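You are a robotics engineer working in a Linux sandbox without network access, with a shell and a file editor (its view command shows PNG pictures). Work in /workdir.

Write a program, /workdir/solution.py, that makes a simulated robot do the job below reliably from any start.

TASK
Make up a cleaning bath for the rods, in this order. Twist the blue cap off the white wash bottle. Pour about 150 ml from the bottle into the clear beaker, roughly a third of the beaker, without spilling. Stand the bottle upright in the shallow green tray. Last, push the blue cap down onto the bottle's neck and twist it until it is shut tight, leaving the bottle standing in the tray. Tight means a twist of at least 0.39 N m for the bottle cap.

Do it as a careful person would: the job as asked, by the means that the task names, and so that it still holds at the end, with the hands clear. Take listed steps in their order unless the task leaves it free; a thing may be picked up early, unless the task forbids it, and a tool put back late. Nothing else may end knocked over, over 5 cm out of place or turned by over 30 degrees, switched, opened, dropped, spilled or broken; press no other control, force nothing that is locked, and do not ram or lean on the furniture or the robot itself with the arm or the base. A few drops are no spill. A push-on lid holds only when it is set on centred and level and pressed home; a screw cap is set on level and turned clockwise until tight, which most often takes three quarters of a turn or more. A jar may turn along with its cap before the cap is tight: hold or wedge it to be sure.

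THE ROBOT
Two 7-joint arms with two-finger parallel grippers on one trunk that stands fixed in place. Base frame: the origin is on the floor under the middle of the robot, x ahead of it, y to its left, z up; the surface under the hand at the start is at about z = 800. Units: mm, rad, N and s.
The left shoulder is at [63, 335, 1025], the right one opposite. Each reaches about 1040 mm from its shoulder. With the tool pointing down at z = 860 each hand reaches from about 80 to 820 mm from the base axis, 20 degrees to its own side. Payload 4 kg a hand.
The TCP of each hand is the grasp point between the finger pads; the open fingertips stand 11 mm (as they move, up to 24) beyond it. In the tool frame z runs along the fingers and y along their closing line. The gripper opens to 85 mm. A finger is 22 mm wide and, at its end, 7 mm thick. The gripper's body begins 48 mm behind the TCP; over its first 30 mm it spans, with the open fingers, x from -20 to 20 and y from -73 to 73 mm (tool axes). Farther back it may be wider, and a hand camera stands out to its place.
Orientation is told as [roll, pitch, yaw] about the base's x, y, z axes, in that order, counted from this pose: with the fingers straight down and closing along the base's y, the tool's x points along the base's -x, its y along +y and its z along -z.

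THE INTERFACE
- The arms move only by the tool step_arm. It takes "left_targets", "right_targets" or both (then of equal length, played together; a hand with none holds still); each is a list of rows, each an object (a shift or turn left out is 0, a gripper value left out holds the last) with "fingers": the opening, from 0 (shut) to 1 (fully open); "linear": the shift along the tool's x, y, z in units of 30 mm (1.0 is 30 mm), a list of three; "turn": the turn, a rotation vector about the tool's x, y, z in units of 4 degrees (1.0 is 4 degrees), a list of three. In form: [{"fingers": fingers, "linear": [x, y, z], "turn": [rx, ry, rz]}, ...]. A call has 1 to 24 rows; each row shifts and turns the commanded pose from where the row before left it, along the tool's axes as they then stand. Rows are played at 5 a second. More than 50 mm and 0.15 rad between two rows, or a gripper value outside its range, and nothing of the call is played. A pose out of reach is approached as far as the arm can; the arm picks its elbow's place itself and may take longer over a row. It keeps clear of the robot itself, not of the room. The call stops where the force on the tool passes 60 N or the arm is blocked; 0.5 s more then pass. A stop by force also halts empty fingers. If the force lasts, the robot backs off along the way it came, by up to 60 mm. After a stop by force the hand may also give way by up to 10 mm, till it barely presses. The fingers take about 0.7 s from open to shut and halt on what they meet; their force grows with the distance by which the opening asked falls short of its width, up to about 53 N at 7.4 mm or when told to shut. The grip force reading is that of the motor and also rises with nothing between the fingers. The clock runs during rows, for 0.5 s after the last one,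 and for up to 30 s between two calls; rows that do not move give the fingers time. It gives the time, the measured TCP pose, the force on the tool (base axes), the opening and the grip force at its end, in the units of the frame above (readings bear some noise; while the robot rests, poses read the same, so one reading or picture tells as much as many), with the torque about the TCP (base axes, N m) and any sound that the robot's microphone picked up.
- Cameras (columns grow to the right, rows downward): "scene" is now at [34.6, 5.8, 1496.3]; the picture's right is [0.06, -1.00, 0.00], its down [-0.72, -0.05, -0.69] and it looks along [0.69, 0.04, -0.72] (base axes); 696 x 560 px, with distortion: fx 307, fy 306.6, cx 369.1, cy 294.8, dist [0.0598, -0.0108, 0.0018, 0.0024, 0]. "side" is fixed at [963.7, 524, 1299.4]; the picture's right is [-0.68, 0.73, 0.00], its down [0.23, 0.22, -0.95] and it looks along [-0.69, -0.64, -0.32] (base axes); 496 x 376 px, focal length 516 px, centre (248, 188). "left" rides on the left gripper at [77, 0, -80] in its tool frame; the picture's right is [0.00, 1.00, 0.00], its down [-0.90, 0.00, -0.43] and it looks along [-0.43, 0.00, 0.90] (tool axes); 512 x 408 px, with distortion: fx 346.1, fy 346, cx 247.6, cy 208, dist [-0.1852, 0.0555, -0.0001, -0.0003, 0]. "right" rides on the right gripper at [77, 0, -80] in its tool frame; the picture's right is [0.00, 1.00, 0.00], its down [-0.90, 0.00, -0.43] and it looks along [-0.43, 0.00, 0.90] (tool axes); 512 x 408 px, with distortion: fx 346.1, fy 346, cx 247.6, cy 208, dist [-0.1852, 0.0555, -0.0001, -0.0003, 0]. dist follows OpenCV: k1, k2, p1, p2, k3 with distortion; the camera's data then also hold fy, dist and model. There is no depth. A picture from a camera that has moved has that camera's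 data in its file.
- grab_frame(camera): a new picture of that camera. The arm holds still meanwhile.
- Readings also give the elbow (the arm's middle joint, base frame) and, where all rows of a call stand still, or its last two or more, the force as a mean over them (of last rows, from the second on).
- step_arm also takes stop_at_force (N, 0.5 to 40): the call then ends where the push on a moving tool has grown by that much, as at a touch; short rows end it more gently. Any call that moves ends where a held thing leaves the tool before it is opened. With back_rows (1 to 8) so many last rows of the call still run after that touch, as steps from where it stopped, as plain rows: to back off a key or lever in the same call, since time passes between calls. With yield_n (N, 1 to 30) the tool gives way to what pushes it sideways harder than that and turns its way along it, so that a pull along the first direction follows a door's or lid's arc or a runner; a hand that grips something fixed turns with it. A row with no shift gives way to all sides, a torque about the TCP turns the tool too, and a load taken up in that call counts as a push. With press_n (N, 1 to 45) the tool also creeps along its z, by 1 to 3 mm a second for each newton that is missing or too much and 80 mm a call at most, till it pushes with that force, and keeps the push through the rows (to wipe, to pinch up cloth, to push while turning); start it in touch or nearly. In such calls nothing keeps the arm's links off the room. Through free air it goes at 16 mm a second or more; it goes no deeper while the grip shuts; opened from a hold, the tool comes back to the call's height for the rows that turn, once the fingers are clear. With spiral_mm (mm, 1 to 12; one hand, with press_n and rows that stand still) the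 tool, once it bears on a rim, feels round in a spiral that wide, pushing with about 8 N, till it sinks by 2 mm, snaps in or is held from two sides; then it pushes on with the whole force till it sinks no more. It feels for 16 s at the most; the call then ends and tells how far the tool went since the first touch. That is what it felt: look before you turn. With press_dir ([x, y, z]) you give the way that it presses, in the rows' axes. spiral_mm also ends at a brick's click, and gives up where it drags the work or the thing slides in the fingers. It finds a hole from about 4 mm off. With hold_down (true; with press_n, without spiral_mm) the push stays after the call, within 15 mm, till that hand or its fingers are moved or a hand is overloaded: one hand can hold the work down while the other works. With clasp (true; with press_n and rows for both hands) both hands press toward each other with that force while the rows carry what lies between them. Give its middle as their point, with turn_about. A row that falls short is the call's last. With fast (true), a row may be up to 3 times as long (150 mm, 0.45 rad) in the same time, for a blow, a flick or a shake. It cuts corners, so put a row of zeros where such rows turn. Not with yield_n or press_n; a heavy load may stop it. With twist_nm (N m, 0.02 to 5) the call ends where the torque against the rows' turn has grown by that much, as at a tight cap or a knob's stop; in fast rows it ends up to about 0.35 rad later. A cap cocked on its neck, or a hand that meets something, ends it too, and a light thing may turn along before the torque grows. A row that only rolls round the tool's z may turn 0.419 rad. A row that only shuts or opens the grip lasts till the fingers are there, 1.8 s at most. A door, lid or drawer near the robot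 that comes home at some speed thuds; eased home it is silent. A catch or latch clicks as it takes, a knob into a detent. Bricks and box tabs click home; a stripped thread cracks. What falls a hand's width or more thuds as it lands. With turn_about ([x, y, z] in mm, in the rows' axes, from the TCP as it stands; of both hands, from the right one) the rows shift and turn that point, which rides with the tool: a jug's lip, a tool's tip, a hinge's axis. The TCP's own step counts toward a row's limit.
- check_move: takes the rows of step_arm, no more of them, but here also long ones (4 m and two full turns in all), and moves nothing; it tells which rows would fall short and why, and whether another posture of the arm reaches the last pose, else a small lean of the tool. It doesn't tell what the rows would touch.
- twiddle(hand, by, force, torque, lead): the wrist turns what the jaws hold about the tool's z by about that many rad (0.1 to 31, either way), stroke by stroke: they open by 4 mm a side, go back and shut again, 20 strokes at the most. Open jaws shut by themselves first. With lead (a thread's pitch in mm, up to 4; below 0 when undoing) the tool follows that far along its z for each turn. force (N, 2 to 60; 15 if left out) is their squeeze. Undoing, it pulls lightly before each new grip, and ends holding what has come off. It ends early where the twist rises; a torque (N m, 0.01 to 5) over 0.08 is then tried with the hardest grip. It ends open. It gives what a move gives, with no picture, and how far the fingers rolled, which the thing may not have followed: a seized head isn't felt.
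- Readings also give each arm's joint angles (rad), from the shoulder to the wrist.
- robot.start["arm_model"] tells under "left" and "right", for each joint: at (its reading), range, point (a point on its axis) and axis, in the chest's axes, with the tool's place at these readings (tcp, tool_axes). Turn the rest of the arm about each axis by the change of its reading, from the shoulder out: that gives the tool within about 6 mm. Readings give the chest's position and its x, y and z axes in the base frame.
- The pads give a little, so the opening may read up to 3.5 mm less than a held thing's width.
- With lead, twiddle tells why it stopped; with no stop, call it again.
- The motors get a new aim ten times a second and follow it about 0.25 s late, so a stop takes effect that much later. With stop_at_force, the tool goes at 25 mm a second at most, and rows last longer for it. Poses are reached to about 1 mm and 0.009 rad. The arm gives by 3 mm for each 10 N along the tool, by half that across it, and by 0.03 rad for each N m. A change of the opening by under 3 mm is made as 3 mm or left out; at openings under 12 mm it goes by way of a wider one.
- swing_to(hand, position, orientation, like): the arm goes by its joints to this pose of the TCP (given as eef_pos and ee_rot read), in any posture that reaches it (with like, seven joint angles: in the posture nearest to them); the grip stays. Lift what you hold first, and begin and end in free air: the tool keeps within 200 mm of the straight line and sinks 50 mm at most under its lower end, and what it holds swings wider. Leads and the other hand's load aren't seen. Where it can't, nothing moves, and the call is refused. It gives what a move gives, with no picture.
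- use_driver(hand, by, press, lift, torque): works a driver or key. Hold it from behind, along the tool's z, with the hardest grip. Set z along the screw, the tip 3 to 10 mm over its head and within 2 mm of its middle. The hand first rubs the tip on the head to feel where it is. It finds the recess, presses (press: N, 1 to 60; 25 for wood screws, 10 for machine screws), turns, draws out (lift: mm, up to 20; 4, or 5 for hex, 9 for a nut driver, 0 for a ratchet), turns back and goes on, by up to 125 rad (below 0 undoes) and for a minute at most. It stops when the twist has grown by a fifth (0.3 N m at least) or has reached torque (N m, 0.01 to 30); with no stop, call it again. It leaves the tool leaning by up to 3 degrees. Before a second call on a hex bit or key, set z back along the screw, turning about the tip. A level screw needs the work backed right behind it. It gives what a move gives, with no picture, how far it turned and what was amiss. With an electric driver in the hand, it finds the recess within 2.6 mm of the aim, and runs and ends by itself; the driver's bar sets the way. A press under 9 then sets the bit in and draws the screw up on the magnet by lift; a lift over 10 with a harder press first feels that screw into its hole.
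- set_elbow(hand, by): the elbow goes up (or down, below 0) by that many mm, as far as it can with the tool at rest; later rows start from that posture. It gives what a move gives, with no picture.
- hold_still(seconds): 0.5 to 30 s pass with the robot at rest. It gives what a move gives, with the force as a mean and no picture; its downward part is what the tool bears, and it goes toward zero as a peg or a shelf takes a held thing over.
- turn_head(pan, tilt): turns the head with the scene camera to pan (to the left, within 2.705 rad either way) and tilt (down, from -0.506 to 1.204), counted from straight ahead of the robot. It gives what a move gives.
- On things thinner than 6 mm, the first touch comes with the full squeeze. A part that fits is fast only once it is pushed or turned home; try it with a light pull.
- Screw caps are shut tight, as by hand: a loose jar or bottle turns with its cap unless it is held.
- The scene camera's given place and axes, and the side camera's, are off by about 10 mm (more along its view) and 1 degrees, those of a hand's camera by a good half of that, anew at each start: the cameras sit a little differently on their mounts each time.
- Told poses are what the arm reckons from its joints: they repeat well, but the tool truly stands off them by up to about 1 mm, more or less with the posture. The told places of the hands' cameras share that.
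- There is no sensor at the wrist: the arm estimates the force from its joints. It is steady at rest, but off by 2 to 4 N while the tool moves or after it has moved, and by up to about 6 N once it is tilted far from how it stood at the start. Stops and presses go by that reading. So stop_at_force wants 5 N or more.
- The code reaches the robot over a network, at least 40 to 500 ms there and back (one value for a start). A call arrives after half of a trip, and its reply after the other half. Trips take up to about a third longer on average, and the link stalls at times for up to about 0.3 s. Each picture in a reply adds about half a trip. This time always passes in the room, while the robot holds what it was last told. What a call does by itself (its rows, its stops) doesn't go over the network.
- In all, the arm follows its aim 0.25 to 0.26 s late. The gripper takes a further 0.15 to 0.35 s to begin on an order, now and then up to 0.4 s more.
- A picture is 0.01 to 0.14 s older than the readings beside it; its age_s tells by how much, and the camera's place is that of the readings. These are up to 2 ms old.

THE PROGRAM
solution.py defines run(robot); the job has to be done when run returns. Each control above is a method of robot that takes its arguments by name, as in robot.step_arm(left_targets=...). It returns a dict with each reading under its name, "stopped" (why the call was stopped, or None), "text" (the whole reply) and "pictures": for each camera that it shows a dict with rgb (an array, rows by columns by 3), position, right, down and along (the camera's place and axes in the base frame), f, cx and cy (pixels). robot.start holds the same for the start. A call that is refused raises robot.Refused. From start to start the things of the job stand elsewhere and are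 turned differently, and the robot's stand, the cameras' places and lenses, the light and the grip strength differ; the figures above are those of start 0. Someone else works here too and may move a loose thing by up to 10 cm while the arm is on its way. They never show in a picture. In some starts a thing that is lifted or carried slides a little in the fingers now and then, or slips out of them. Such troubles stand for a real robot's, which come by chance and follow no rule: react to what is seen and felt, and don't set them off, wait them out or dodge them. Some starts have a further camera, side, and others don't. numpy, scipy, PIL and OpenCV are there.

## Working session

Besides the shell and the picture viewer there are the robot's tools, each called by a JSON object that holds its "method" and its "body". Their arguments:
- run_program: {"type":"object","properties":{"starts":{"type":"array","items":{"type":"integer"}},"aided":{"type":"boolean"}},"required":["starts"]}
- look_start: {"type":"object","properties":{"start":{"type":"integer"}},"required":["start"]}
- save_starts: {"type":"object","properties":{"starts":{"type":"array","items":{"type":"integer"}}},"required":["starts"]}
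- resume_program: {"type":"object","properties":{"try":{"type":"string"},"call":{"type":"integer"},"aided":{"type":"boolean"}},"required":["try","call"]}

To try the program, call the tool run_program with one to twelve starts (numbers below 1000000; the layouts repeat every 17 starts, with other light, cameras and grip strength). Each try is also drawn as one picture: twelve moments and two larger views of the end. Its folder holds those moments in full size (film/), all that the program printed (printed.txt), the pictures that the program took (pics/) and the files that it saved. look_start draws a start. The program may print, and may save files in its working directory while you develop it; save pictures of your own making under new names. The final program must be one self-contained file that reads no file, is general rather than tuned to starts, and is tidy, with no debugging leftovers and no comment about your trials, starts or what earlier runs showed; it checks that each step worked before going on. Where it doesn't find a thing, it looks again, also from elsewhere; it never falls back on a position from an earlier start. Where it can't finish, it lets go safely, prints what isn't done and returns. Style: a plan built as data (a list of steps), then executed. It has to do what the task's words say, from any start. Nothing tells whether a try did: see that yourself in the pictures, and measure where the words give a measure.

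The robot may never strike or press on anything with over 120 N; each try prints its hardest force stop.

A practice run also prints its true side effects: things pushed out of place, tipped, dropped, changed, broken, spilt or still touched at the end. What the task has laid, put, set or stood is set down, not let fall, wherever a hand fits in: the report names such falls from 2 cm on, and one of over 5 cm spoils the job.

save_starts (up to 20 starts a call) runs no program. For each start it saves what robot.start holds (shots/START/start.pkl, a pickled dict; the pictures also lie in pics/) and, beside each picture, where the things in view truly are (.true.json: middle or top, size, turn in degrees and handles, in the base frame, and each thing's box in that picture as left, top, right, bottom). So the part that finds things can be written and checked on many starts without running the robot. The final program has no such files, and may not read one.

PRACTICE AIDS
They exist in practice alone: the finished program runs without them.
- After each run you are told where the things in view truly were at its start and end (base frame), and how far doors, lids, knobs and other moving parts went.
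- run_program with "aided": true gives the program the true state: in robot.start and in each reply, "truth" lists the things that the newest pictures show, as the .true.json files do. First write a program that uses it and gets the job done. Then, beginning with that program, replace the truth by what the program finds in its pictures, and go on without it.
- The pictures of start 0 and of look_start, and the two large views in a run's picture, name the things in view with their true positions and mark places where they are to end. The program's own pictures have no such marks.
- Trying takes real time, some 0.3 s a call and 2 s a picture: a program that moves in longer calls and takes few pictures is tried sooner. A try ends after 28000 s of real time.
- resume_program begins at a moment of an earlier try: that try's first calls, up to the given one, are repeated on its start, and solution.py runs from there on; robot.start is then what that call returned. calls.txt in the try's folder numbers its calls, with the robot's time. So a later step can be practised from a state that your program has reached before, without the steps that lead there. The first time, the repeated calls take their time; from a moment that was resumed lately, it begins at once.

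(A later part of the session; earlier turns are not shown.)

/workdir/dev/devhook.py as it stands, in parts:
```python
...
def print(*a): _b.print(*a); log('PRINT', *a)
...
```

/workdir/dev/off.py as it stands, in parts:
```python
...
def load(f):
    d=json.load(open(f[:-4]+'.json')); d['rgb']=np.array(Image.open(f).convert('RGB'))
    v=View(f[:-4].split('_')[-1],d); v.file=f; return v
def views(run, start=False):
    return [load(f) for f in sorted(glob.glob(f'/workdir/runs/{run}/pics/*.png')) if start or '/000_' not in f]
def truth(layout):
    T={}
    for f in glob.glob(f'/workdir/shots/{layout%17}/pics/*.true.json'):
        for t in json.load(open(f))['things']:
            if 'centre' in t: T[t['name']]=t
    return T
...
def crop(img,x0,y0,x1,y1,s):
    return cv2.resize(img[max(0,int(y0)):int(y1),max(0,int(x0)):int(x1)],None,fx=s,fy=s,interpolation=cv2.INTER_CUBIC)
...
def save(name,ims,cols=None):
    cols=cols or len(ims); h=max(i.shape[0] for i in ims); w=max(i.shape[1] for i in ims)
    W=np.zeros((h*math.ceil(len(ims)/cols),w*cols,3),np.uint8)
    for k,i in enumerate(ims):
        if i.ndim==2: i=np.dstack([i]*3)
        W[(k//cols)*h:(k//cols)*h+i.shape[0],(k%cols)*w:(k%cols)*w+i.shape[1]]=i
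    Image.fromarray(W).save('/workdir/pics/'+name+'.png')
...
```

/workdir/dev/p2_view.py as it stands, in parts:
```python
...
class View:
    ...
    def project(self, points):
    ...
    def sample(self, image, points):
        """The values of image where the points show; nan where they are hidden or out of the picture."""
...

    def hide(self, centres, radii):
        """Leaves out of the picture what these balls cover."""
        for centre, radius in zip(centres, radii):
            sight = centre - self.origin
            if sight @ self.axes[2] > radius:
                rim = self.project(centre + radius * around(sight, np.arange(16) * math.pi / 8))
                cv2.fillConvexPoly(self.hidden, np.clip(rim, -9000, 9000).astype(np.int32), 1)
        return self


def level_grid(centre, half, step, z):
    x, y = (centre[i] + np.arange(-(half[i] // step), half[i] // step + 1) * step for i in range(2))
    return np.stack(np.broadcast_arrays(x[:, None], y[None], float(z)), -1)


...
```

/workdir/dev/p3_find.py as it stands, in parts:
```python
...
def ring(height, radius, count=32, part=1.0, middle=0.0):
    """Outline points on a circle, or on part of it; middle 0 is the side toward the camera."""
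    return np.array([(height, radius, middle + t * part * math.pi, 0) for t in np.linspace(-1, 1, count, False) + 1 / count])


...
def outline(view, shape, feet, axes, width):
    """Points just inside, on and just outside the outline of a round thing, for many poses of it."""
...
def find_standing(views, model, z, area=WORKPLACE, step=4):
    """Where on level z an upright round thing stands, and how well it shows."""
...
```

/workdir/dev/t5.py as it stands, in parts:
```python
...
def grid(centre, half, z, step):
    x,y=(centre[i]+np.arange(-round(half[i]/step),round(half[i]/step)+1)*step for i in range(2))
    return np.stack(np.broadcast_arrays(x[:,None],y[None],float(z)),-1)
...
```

```bash
cd /workdir/dev; cat > p0_head.py <<'EOF'
"""Makes up the cleaning bath: cap off, 150 ml into the beaker, bottle into the tray, cap on tight.

One hand, the holder, takes the bottle from the side and pours by rolling its wrist. The other, the
capper, works the cap from above and, with the cap in its fingers, watches the level in the beaker.

Lengths are in mm and angles in rad, in the base frame unless said otherwise. A pose is (x, y, z,
yaw, dip, roll): the fingers point toward yaw and dip below level, and are rolled about themselves;
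with no roll the hand's camera hangs beneath or behind them.
"""
import copy
import itertools
import math

import cv2
import numpy as np
from scipy import ndimage
from scipy.optimize import least_squares
from scipy.spatial.distance import cdist
from scipy.spatial.transform import Rotation

DEG = math.pi / 180
UP = np.array([0.0, 0.0, 1.0])
TOOL_DOWN = np.diag([-1.0, 1.0, -1.0])
SIDE = {"left": 1, "right": -1}
BENCH = 800.0
WORKPLACE = (560.0, 0.0), (350, 520)  # middle and half size of what the arms can work on
CELL, FLAT_H, CLUTTER_H = 10, 24, 160

# The things of the job.
BOTTLE_R, BOTTLE_H = 37.0, 188.0
BOTTLE_PROFILE = np.array([(0, 16.5), (14, 16.5), (16, 19), (20, 18.5), (52, 37), (188, 37)])  # from the mouth
MOUTH_R, NECK_R, COLLAR_DROP = 14.0, 16.5, 16.0
CAP_R, CAP_H, CAP_TOP, THREAD_PITCH = 19.0, 16.0, 191.0, 4.0
BEAKER_R, BEAKER_H = 39.0, 110.0
TRAY_SIZE, TRAY_H, TRAY_FLOOR = (138.0, 115.0), 16.0, 9.0

# How the hands take them.
GRIP_H, GRIP_PAST, GRIP_DIP, STAND_OFF = 95.0, 2.0, 25 * DEG, 75.0
CAP_SINK = 4.0  # how far the cap's top lies beyond the TCP
CARRY = 35.0

# The hand in the tool frame: its camera, and balls (x, y, z, radius) that cover it, the fingers' first.
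EYE, EYE_TILT = np.array([77.0, 0.0, -80.0]), 25.5 * DEG
HAND = np.array([(0, side * y, z, r) for y, z, r in ((46, 3, 12), (48, -20, 14), (56, -50, 18), (52, -78, 20))
                 for side in (-1, 1)]
                + [(83, 0, -88, 19), (55, 0, -108, 18), (-46, 0, -100, 22), (0, 0, -80, 38), (0, 0, -120, 44),
                   (58, 28, -158, 23), (58, -28, -158, 23), (0, 0, -165, 48), (0, 0, -215, 48),
                   (0, 0, -262, 48), (0, 0, -309, 54)], float)


EOF
cat > p1_geom.py <<'EOF'
# ---------------------------------------------------------------- geometry

def unit(v):
    v = np.asarray(v, float)
    return v / np.sqrt(np.einsum("...i,...i", v, v) + 1e-18)[..., None]


def rot(vector):
    return Rotation.from_rotvec(np.asarray(vector, float)).as_matrix()


def rotvec(R):
    return Rotation.from_matrix(R).as_rotvec()


def heading(yaw):
    return np.stack([np.cos(yaw), np.sin(yaw), 0 * yaw], -1)


def gap(a, b):
    """Distance in the plane of the bench."""
    return np.linalg.norm((a - b)[..., :2], axis=-1)


def pose_at(place, yaw, dip, roll=0.0):
    return np.stack(np.broadcast_arrays(*np.moveaxis(place, -1, 0), yaw, dip, roll), -1)


def frame(pose):
    """The tool's axes, as columns."""
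    angles = np.reshape(pose[..., 3:], (-1, 3)) + [0, math.pi / 2, 0]
    return Rotation.from_euler("ZYZ", angles).as_matrix().reshape(*pose.shape[:-1], 3, 3)


def shifted(pose, by):
    return pose + np.concatenate([by, 0 * by], -1)


def backed(pose, distance):
    return shifted(pose, -distance * frame(pose)[..., 2])


def raised(pose, z):
    """The pose, brought up to z if it is lower."""
    return shifted(pose, UP * np.maximum(z - pose[..., 2], 0)[..., None])


def between(stops, step, turn):
    """The poses along straight lines through stops, at most step and turn apart, without the first."""
    poses = []
    for a, b in itertools.pairwise(stops):
        way = b - a
        count = math.ceil(max(np.linalg.norm(way[..., :3], axis=-1).max() / step,
                              np.abs(way[..., 3:]).sum(-1).max() / turn))
        poses += [a + way * (k + 1) / count for k in range(count)]
    return poses


def bottle_balls(foot):
    return np.array([(*foot + UP * h, r) for h, r in ((15, 40), (45, 40), (75, 40), (105, 40), (135, 40), (175, 25))])


def grip_pose(foot, yaw):
    """The holder's pose round an upright bottle."""
    return pose_at(foot + UP * GRIP_H + GRIP_PAST * heading(yaw), yaw, GRIP_DIP)


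# The held bottle in the holder's tool frame: its axis, its mouth, and balls that cover it.
HELD_AXIS = np.array([-math.cos(GRIP_DIP), 0, -math.sin(GRIP_DIP)])
HELD_MOUTH = (BOTTLE_H - GRIP_H) * HELD_AXIS + GRIP_PAST * np.cross(HELD_AXIS, [0, 1, 0])
HELD = np.array([(*HELD_MOUTH - s * HELD_AXIS, r) for s, r in ((8, 17), (58, 37), (90, 37), (120, 37), (151, 37))]
                + [(*HELD_MOUTH - 180 * HELD_AXIS + rot(HELD_AXIS * k * math.pi / 4) @ [0, 30, 0], 9) for k in range(8)])


def pour_pose(beaker, yaw, sense, tilt, mouth=HELD_MOUTH):
    """The holder's pose that has the bottle tilted toward the beaker, its lip as low over it as is safe.

    sense is the way the wrist rolls, and mouth is where the bottle's mouth lies in the tool frame."""
    tilt = max(tilt, 1e-3)
    roll = math.acos((math.cos(tilt) - HELD_AXIS[2] ** 2) / HELD_AXIS[0] ** 2)
    pose = pose_at(beaker, yaw, GRIP_DIP, sense * roll)
    axes = frame(pose)
    toward = unit(axes @ HELD_AXIS * [1, 1, 0])
    short = np.interp(tilt, [0, 55 * DEG], [100, 10])
    along = np.linspace(0, BOTTLE_H, 95)
    bulge = np.interp(along, *BOTTLE_PROFILE.T) - NECK_R
    behind = along * math.sin(tilt) - bulge * math.cos(tilt)
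    below = along * math.cos(tilt) + bulge * math.sin(tilt)
    over_rim = BEAKER_H + 12 + below[short + behind < BEAKER_R + 10].max(initial=0)
    lip = UP * max(over_rim, CARRY + below.max()) - short * toward
    return shifted(pose, lip + NECK_R * (UP * math.sin(tilt) - toward * math.cos(tilt)) - axes @ mouth)


def look_pose(target, yaw, slope, distance):
    """The pose whose camera looks down at target by slope, with target clear of the fingers."""
    pose = pose_at(target, yaw, slope + EYE_TILT - 13 * DEG)
    sight = heading(yaw) * np.cos(slope)[..., None] - UP * np.sin(slope)[..., None]
    return shifted(pose, -sight * distance[..., None] - frame(pose) @ EYE)


class Arm:
    """Kinematics of one arm, for many postures at a time."""

    def __init__(self, model, chest):
        self.at = np.array(model["at"])
        self.low, self.high = np.array(model["range"]).T
        self.points = np.array(model["point"]) + chest
        self.axes = unit(model["axis"])
        self.skews = np.cross(np.eye(3), self.axes[:, None])
        self.tcp = np.array(model["tcp"]) + chest
        self.tool = Rotation.from_matrix(np.array(model["tool_axes"]).T).as_matrix()

    def forward(self, q):
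        """The TCPs, tool axes, joint places and joint axes of postures q."""
        R, shift = np.tile(np.eye(3), (len(q), 1, 1)), np.zeros((len(q), 3))
        points, axes = np.empty((2, len(q), 7, 3))
        for i, K in enumerate(self.skews):
            points[:, i], axes[:, i] = R @ self.points[i] + shift, R @ self.axes[i]
            angle = (q[:, i] - self.at[i])[:, None, None]
            R = R @ (np.eye(3) + np.sin(angle) * K + (1 - np.cos(angle)) * (K @ K))
            shift = points[:, i] - R @ self.points[i]
        return R @ self.tcp + shift, R @ self.tool, points, axes

    def inverse(self, poses, q, rounds):
        """Postures near q that reach the poses, and by how much each falls short."""
        wanted = frame(poses)
        for left in range(rounds, -1, -1):
            tcp, tool, points, axes = self.forward(q)
            error = np.c_[(poses[:, :3] - tcp) / 300, rotvec(wanted @ tool.transpose(0, 2, 1))]
            if left == 0:
                return q, 300 * np.linalg.norm(error, axis=1)
            Jt = np.concatenate([np.cross(axes, tcp[:, None] - points) / 300, axes], 2)
            damped = Jt.transpose(0, 2, 1) @ Jt + 1e-3 * np.eye(6)
            step = (Jt @ np.linalg.solve(damped, error[..., None]))[..., 0]
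            step /= np.maximum(1, 2 * np.abs(step).max(1, keepdims=True))
            q = np.clip(q + step, self.low, self.high)

    def strain(self, q):
        """What postures cost for being near a joint's end, a stretched elbow or a straight wrist."""
        spare = np.minimum(np.minimum(q - self.low, self.high - q).min(1), q[:, 3] - 0.3)
        cost = 3 * np.maximum(1 - spare / 0.4, 0) ** 2 + np.maximum(1 - np.abs(q[:, 5]) / 0.3, 0) ** 2
        return np.where(spare > 0.02, cost, np.inf)

    def balls(self, q, load=HELD[:0]):
        """Balls that cover the load, the hand and the arm in postures q."""
        tcp, tool, points, _ = self.forward(q)
        carried = np.r_[load, HAND]
        shares = np.array([0.2, 0.4, 0.6, 0.8, 1.0])[:, None]
        links = [points[:, None, a] + shares * (points[:, None, b] - points[:, None, a]) for a, b in ((5, 3), (3, 1))]
        centres = np.concatenate([tcp[:, None] + carried[:, :3] @ tool.transpose(0, 2, 1), *links], 1)
        return np.dstack([centres, np.tile(np.r_[carried[:, 3], [52] * 10], (len(q), 1))])


EOF
python3 - <<'EOF'
s=open('p2_view.py').read()
a=s.index('    def hide('); b=s.index('def level_grid')
s=s[:a]+'''    def hide(self, balls):
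        """Leaves out of the picture what these balls cover."""
        for *centre, radius in balls:
            sight = unit(centre - self.origin)
            if (centre - self.origin) @ self.axes[2] > radius:
                rim = rot(sight * np.arange(16)[:, None] * math.pi / 8) @ unit(np.cross(sight, self.axes[1]))
                cv2.fillConvexPoly(self.hidden, self.project(centre + radius * rim).clip(-9e3, 9e3).astype(np.int32), 1)
        return self


'''+s[b:]
open('p2_view.py','w').write(s)
EOF
cat > p4_plan.py <<'EOF'
# ---------------------------------------------------------------- planning

YAWS = np.arange(-45, 361, 15) * DEG  # for the left hand; the right one's are mirrored
TRUNK = np.array([(0, 0, z, 110) for z in range(800, 1600, 100)], float)
ELBOW_UP = np.array([[0.4, 0.3, 0.0, 1.5, 0.0, 1.4, 1.5]])


class Room:
    """What stands on the bench: the clutter as a field of distances, and the things of the job."""

    def __init__(self, heights, bottle, beaker, tray):
        self.bottle, self.beaker, self.tray = bottle, beaker, tray
        self.grid = level_grid(*WORKPLACE, CELL, BENCH)
        heights = np.where(gap(self.grid, bottle) < BOTTLE_R + 15, BENCH, heights)
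        self.bare = heights == BENCH
        above = BENCH + 4 * np.arange(75) > heights[..., None]
        self.field = ndimage.distance_transform_edt(above, sampling=(CELL, CELL, 4))

    def cells(self, points):
        return np.moveaxis((points - self.grid[0, 0]) / (CELL, CELL, 4), -1, 0)

    def crowding(self, balls, bottle, others):
        """What it costs to have balls so near the clutter, the beaker, a standing bottle and other balls."""
        centres, radii = balls[..., :3], balls[..., 3]
        clutter = ndimage.map_coordinates(self.field, self.cells(centres), order=1, mode="nearest") - radii
        others = np.r_[TRUNK, others]
        solid = (cdist(centres.reshape(-1, 3), others[:, :3]) - others[:, 3]).min(1).reshape(radii.shape) - 15
        for foot, radius, height in ((self.beaker, BEAKER_R, BEAKER_H), (bottle, BOTTLE_R, CAP_TOP)):
            if foot is not None:
                aside, above = gap(centres, foot) - radius, centres[..., 2] - foot[2] - height
                solid = np.minimum(solid, np.hypot(np.maximum(aside, 0), np.maximum(above, 0)))
        clutter, solid = clutter.min(-1), (solid - radii).min(-1)
        cost = 3 * np.maximum(1 - clutter / 20, 0) ** 2 + 4 * np.maximum(1 - solid / 30, 0) ** 2
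        return np.where((clutter > -20) & (solid > 0), cost, np.inf)

    def is_bare(self, points):
        return ndimage.map_coordinates(self.bare, self.cells(points)[:2], order=0)

    def free_spots(self):
        """Places on the bare bench where the bottle may be stood for a while, the nearest first."""
        roomy = CELL * ndimage.distance_transform_edt(np.pad(self.bare, 1))[1:-1, 1:-1] > BOTTLE_R + 25
        roomy &= (gap(self.grid, self.beaker) > 140) & (gap(self.grid, self.tray) > 140) & (self.grid[..., 0] > 380)
        spots = self.grid[::3, ::3][roomy[::3, ::3]]
        return spots[np.argsort(gap(spots, self.bottle))]


class Routes:
    """Candidate routes of one hand: their named legs, their cost, and the pose and posture they end in."""

    def __init__(self, hand, room):
        self.arm, self.side, self.room = hand.arm, hand.side, room
        self.pose, self.q, self.cost, self.legs = hand.pose[None], hand.q[None], np.zeros(1), {}
        self.swept = []

    def pick(self, index):
        picked = copy.copy(self)
        picked.pose, picked.q, picked.cost = self.pose[index], self.q[index], self.cost[index]
        picked.legs = {name: stops[index] for name, stops in self.legs.items()}
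        picked.swept = [q[index] for q in self.swept]
        return picked

    def branch(self, *choices):
        """Every route with every combination of choices, and what each of these has chosen."""
        index, *chosen = np.indices([len(self.cost), *map(len, choices)]).reshape(len(choices) + 1, -1)
        return self.pick(index), *(np.array(choice)[i] for choice, i in zip(choices, chosen))

    def follow(self, name, stops, bottle=None, others=HELD[:0], load=HELD[:0]):
        """Adds a leg through stops, at the cost of its length and of its worst moment."""
        stops = np.stack(np.broadcast_arrays(self.pose, *stops), 1)
        way = np.diff(stops, axis=1)
        length = np.linalg.norm(way[..., :3], axis=2).sum(1) / 1500 + np.abs(way[..., 3:]).sum((1, 2)) / 15
        self.q, worst, alive = self.q.copy(), np.zeros(len(length)), np.flatnonzero(np.isfinite(self.cost))
        for poses in between(stops.transpose(1, 0, 2), 45, 0.3):
            if len(alive):
                q, short = self.arm.inverse(poses[alive], self.q[alive], 2)
                cost = self.arm.strain(q) + self.room.crowding(self.arm.balls(q, load), bottle, others)
                self.q[alive], worst[alive] = q, np.maximum(worst[alive], np.where(short < 3, cost, np.inf))
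                alive = alive[np.isfinite(worst[alive])]
            self.swept = self.swept + [self.q.copy()]
        self.pose, self.cost, self.legs = stops[:, -1], self.cost + worst + length, {**self.legs, name: stops[:, 1:]}
        return self

    def best(self, count):
        """The cheapest of the possible routes, one for each end pose."""
        order = np.argsort(self.cost)[:np.isfinite(self.cost).sum()]
        if not len(order):
            raise Setback("no clear way was found for the arm")
        return self.pick(order[np.sort(np.unique(self.pose[order].round(2), axis=0, return_index=True)[1])[:count]])

    def fly(self, name, goals, **obstacles):
        """Adds a leg of the free hand to goals (a pose for each route), at one of several heights."""
        routes, cruise = self.branch([0, 1030, 1090, 1150])
        goals = np.repeat(goals, len(routes.cost) // len(goals), 0)
        return routes.follow(name, [raised(routes.pose, cruise), raised(goals, cruise), goals], **obstacles)

    def carry(self, name, goals, others=HELD[:0]):
        """Adds a leg that takes the bottle to above goals: low if it can, round or over what is in the way."""
        routes, (lift, bend) = (value.T if k else value for k, value in enumerate(self.branch(
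            [(CARRY, 0), (CARRY, 110), (CARRY, -110), (CARRY + 35, 0), (BEAKER_H + 30, 0)])))
        goals = np.repeat(goals, len(routes.cost) // len(goals), 0)
        start, end = (raised(pose, BENCH + GRIP_H + lift) for pose in (routes.pose, goals))
        middle = shifted((start + end) / 2, bend[:, None] * unit(np.cross(UP, (end - start)[:, :3])))
        routes.cost = routes.cost + (lift - CARRY) / 40
        routes.follow(name + " up", [start], others=others)
        return routes.follow(name, [middle, end, raised(goals, BENCH + GRIP_H + CARRY)], others=others, load=HELD)


def over_cap(hand, feet):
    """For bottles at feet: what it costs the hand to work their caps, and the balls of its arm there."""
    cost, q = np.zeros(len(feet)), np.repeat(ELBOW_UP, len(feet), 0)
    for height in (CAP_TOP + 65, CAP_TOP):
        q, short = hand.arm.inverse(pose_at(feet + UP * height, hand.side * math.pi / 2, math.pi / 2), q, 15)
        cost = np.maximum(cost, np.where(short < 2, hand.arm.strain(q), np.inf))
    return cost, hand.arm.balls(q)[:, 13:]


def plan_take(routes, others):
    """To the standing bottle, from any side."""
    routes, yaw = routes.branch(routes.side * YAWS)
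    bottle = routes.room.bottle
    routes = routes.fly("reach", backed(grip_pose(bottle, yaw), STAND_OFF), bottle=bottle, others=others).best(30)
    return routes.follow("grip", [backed(routes.pose, -STAND_OFF)], others=others).best(8)


def plan_shift(routes, spots, others):
    """With the bottle to one of spots."""
    routes, spot, turn = routes.branch(spots, np.array([-60, -30, 0, 30, 60]) * DEG)
    routes = routes.carry("shift", grip_pose(spot, routes.pose[:, 3] + turn), others).best(30)
    return routes.follow("stand", [shifted(routes.pose, -CARRY * UP)], others=others)


def plan_pour(routes):
    """With the bottle to the beaker's side, through the whole tilt and upright again."""
    routes, yaw, sense = routes.branch(routes.side * YAWS, [-1, 1])
    keep = np.abs(yaw - routes.pose[:, 3]) < 125 * DEG
    routes, yaw, sense = routes.pick(keep), yaw[keep], sense[keep]
    routes = routes.carry("to beaker", pour_pose(routes.room.beaker, yaw, sense, 0)).best(60)
    tilts = np.array([20, 40, 55, 70, 85, 100, 70, 55, 30, 0]) * DEG
    arc = [pour_pose(routes.room.beaker, routes.pose[:, 3], np.sign(routes.pose[:, 5]), tilt) for tilt in tilts]
    return routes.follow("pour", arc, load=HELD).best(8)


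def plan_tray(routes, others):
    """With the bottle into the tray, and the empty hand away from it."""
    routes, turn = routes.branch(np.arange(-120, 121, 15) * DEG)
    tray = routes.room.tray
    routes = routes.carry("to tray", grip_pose(tray, routes.pose[:, 3] + turn)).best(40)
    down = grip_pose(tray, routes.pose[:, 3])
    routes.follow("into tray", [down], others=others)
    away = backed(down, STAND_OFF)
    return routes.follow("away", [away, shifted(away, 120 * UP)]).best(1)


EOF
cat > t14.py <<'EOF'
exec(open('/workdir/dev/off.py').read())
class Setback(Exception): pass
class H: pass
S=pickle.load(open('/workdir/shots/0/start.pkl','rb'))
def hands():
    out={}
    for n,k in SIDE.items():
        h=H(); h.name=n; h.side=k; h.arm=Arm(S['arm_model'][n],np.array(S['chest position']))
        h.pose=np.array([456,328*k,1110,190*DEG*k,98*DEG,0]); h.q=h.arm.inverse(h.pose[None],ELBOW_UP,20)[0][0]; out[n]=h
    return out
def room_of(L):
    T=truth(L); G=level_grid(*WORKPLACE,CELL,800); Hh=np.full(G.shape[:2],800.)
    dx=T['carbide rod blank']['centre'][0]-335
    Hh[G[...,0]>{1:830,3:830,7:830,11:830,12:830,15:830,6:730}.get(L,780)]=960; Hh[G[...,1]>215]=800
    for n,t in T.items():
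        if n in('tool wash bottle','bottle cap','cleaning beaker'): continue
        Hh[gap(G,np.array(t['centre'],float))<max(t['size'][:2])*(0.3 if 'brush' in n else 0.55)+5]=960 if 'alum' in n or 'carb' in n else max(824,t['foot_top_z'][1]+10*(t['foot_top_z'][1]>830))
    f=lambda n,z:np.r_[T[n]['centre'][:2],z].astype(float)
    return Room(Hh,f('tool wash bottle',800),f('cleaning beaker',800),f('green rod tray',809) if 'green rod tray' in T else np.array([345,-150,809.]))
if __name__=='__main__':
  hs=hands()
  for L in range(17):
    room=room_of(L)
    for hn,cn in (('left','right'),('right','left')):
        h,c=hs[hn],hs[cn]; t=time.time()
        cost,balls=over_cap(c,np.array([room.bottle,room.tray]))
        msg=f'{L} {hn} cap{cost}'
        if np.isfinite(cost[1]):
          try:
            r=plan_take(Routes(h,room),c.arm.balls(c.q[None])[0]); msg+=f' take {r.cost[0]:.1f}'
            if cost[0]>0.3:
                sp=room.free_spots(); sp=sp[over_cap(c,sp)[0]<0.05][:12:2]
                r=plan_shift(r,sp,c.arm.balls(c.q[None])[0]).best(8); msg+=f' shift {r.cost[0]:.1f} {r.pose[0,:2]}'
            r=plan_pour(r); msg+=f' pour {r.cost[0]:.1f}'
            r=plan_tray(r,balls[1]); msg+=f' tray {r.cost[0]:.1f} | '
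            msg+=' '.join(f'{k}:{v[0,-1,3]/DEG:.0f}' + (f'/{v[0,:,2].max()-895:.0f}' if k!='grip' else '') for k,v in r.legs.items() if k in('grip','shift','to beaker','to tray'))+f" sense {np.sign(r.legs['pour'][0,0,5])}"
          except Setback as e: msg+=' FAIL'
        print(msg,round(time.time()-t,1))
EOF
python3 t14.py
```

```text
0 left cap[inf  0.] take 0.5 shift 0.6 [ 601.   -101.73] pour 2.7 tray 3.9 | grip:300 shift:270/35 to beaker:255/35 to tray:240/35 sense 1.0 1.1
0 right cap[inf  0.] take 0.5 shift 0.6 [571.    21.73] pour 2.6 tray 5.2 | grip:-300 shift:-300/35 to beaker:-300/35 to tray:-240/35 sense -1.0 1.0
1 left cap[ inf 0.37] take 0.6 shift 0.7 [ 631.   -131.73] pour 2.8 tray 3.9 | grip:300 shift:300/35 to beaker:315/35 to tray:285/35 sense -1.0 1.1
1 right cap[inf  0.] take 0.5 shift 0.8 [480. -68.] pour 4.4 tray 5.6 | grip:-300 shift:-270/35 to beaker:-300/35 to tray:-285/35 sense 1.0 1.0
2 left cap[inf  0.] take 0.6 shift 0.7 [599.48 -71.93] pour 2.7 tray 5.1 | grip:285 shift:255/35 to beaker:255/35 to tray:240/35 sense 1.0 1.1
2 right cap[inf  0.] take 0.5 shift 0.7 [510. -68.] pour 2.7 tray 5.1 | grip:-285 shift:-255/35 to beaker:-240/35 to tray:-225/35 sense 1.0 1.0
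3 left cap[inf  0.] take 1.5 shift 1.8 [ 661.41 -311.41] pour 4.1 tray 5.6 | grip:0 shift:-30/35 to beaker:-15/35 to tray:-30/35 sense -1.0 0.8
3 right cap[inf inf] 0.0
4 left cap[2.25 0.  ] take 1.0 shift 1.0 [601.93 -70.52] pour 3.0 tray 4.9 | grip:270 shift:270/35 to beaker:270/35 to tray:240/35 sense -1.0 0.9
4 right cap[inf  0.] take 0.5 shift 0.7 [540.  -8.] pour 2.7 tray 8.6 | grip:-300 shift:-270/35 to beaker:-270/35 to tray:-225/35 sense 1.0 1.1
5 left cap[0. 0.] take 0.6 pour 2.7 tray 3.9 | grip:285 to beaker:270/35 to tray:270/35 sense -1.0 0.6
5 right cap[ inf 0.11] take 1.0 shift 1.2 [511.73 -71.  ] pour 3.2 tray 10.6 | grip:-270 shift:-240/35 to beaker:-285/35 to tray:-240/35 sense 1.0 1.0
6 left cap[0. 0.] take 0.5 pour 2.5 tray 6.1 | grip:270 to beaker:240/35 to tray:210/35 sense 1.0 0.4
6 right cap[1.04 0.  ] take 0.4 shift 0.5 [510.52 -68.07] pour 2.4 tray 4.9 | grip:-285 shift:-285/35 to beaker:-285/35 to tray:-240/35 sense -1.0 0.9
7 left cap[0. 0.] take 1.5 pour 3.4 tray 5.8 | grip:300 to beaker:300/35 to tray:255/35 sense -1.0 0.3
7 right cap[inf  0.] take 0.8 shift 1.4 [451.   -41.73] pour 3.5 FAIL 0.7
8 left cap[0.   2.04] take 0.7 pour 3.3 tray 4.6 | grip:270 to beaker:285/35 to tray:270/35 sense -1.0 0.4
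8 right cap[0. 0.] take 0.4 pour 3.4 tray 4.4 | grip:-270 to beaker:-285/35 to tray:-270/35 sense 1.0 0.4
9 left cap[0.84 0.  ] take 0.4 shift 0.5 [510.52  48.07] pour 2.5 tray 3.9 | grip:285 shift:285/35 to beaker:285/35 to tray:240/35 sense -1.0 1.0
9 right cap[0. 0.] take 0.5 pour 3.4 tray 4.7 | grip:-285 to beaker:-285/35 to tray:-240/35 sense 1.0 0.5
10 left cap[0. 0.] take 0.5 pour 2.6 tray 3.7 | grip:285 to beaker:240/35 to tray:240/35 sense 1.0 0.6
10 right cap[ inf 0.07] take 0.4 shift 0.5 [540.52  -8.07] pour 2.6 FAIL 1.0
11 left cap[1.59 0.  ] take 0.5 shift 0.6 [570.52 -11.93] pour 2.6 tray 3.7 | grip:300 shift:300/35 to beaker:300/35 to tray:300/35 sense -1.0 0.9
11 right cap[1.44  inf] 0.0
12 left cap[0.01 0.  ] take 0.6 pour 2.7 tray 3.9 | grip:300 to beaker:300/35 to tray:255/35 sense -1.0 0.6
12 right cap[inf  0.] take 0.5 shift 0.6 [510. -68.] pour 3.3 tray 5.0 | grip:-300 shift:-270/35 to beaker:-300/35 to tray:-255/35 sense 1.0 1.1
13 left cap[0. 0.] take 0.6 pour 2.6 tray 3.8 | grip:285 to beaker:300/35 to tray:255/35 sense -1.0 0.6
13 right cap[inf  0.] take 0.9 shift 1.2 [511.73 141.  ] pour 3.2 FAIL 0.9
14 left cap[0. 0.] take 0.5 pour 2.6 tray 4.0 | grip:255 to beaker:255/35 to tray:225/35 sense 1.0 0.6
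14 right cap[1.16 0.  ] take 0.7 shift 0.8 [479.48 -98.07] pour 2.9 tray 5.7 | grip:-255 shift:-255/35 to beaker:-285/35 to tray:-225/35 sense -1.0 1.0
15 left cap[0.06 0.  ] take 0.9 pour 3.0 tray 4.8 | grip:300 to beaker:300/35 to tray:270/35 sense -1.0 0.5
15 right cap[0.   0.37] take 0.8 pour 3.1 tray 6.3 | grip:-300 to beaker:-300/35 to tray:-255/35 sense 1.0 0.5
16 left cap[inf  0.] take 0.9 shift 1.4 [541.93 -10.52] pour 3.5 tray 5.1 | grip:-15 shift:-15/35 to beaker:-15/35 to tray:-30/35 sense -1.0 0.7
16 right cap[inf inf] 0.0
```

```bash
cd /workdir/dev; cat > t15.py <<'EOF'
exec(open('/workdir/dev/off.py').read())
V=views('008_start85'); W=views('006_start85')
ims=[]
for v,c in ((V[0],(365,200)),(V[1],(242,180)),(V[2],(242,185)),([w for w in W if '028_right' in w.file][0],(242,210)),(V[1],(238,290)),([w for w in W if '025_right' in w.file][0],(238,275))):
    ims.append(crop(v.rgb,c[0]-70,c[1]-70,c[0]+70,c[1]+70,2.3))
save('m',ims,6)
V=[v for v in views('007_start85') if v.camera=='right'][1:]
p,q=find_standing(V[:1],BEAKER,800,((425,145),(20,20)),4); print(p,q)
for v in V[7:]:
    hs=np.arange(0,80,0.5); out=[]
    for mid in (0,math.pi):
        shape=np.concatenate([ring(h,35.5,15,0.3,mid) for h in hs])
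        P=outline(v,shape,p[None],UP,0)[1,0].reshape(len(hs),15,3)
        d=v.sample(v.light,P)-V[1].sample(V[1].light,P)
        g=-ndimage.gaussian_filter1d(d,2.5,axis=0,order=1)*6.3
        s=np.tanh(g/0.06).mean(1); out.append(s)
    print(v.file[-13:],*[f'{hs[s.argmax()]} {s.max():.2f} |' for s in (out[0],out[1],(out[0]+out[1])/2)])
EOF
python3 t15.py
```

```text
[427.31 142.33 800.  ] 0.6289990815249357
066_right.png 62.0 0.07 | 16.0 0.13 | 16.5 0.10 |
070_right.png 33.0 0.06 | 77.0 0.14 | 76.5 0.05 |
073_right.png 7.0 0.89 | 6.0 0.73 | 6.5 0.80 |
077_right.png 15.5 0.99 | 15.0 0.73 | 15.0 0.85 |
080_right.png 21.5 0.93 | 23.5 0.64 | 21.5 0.70 |
084_right.png 32.5 0.92 | 33.0 0.74 | 33.0 0.81 |
089_right.png 5.5 0.90 | 33.5 0.82 | 33.0 0.67 |
```

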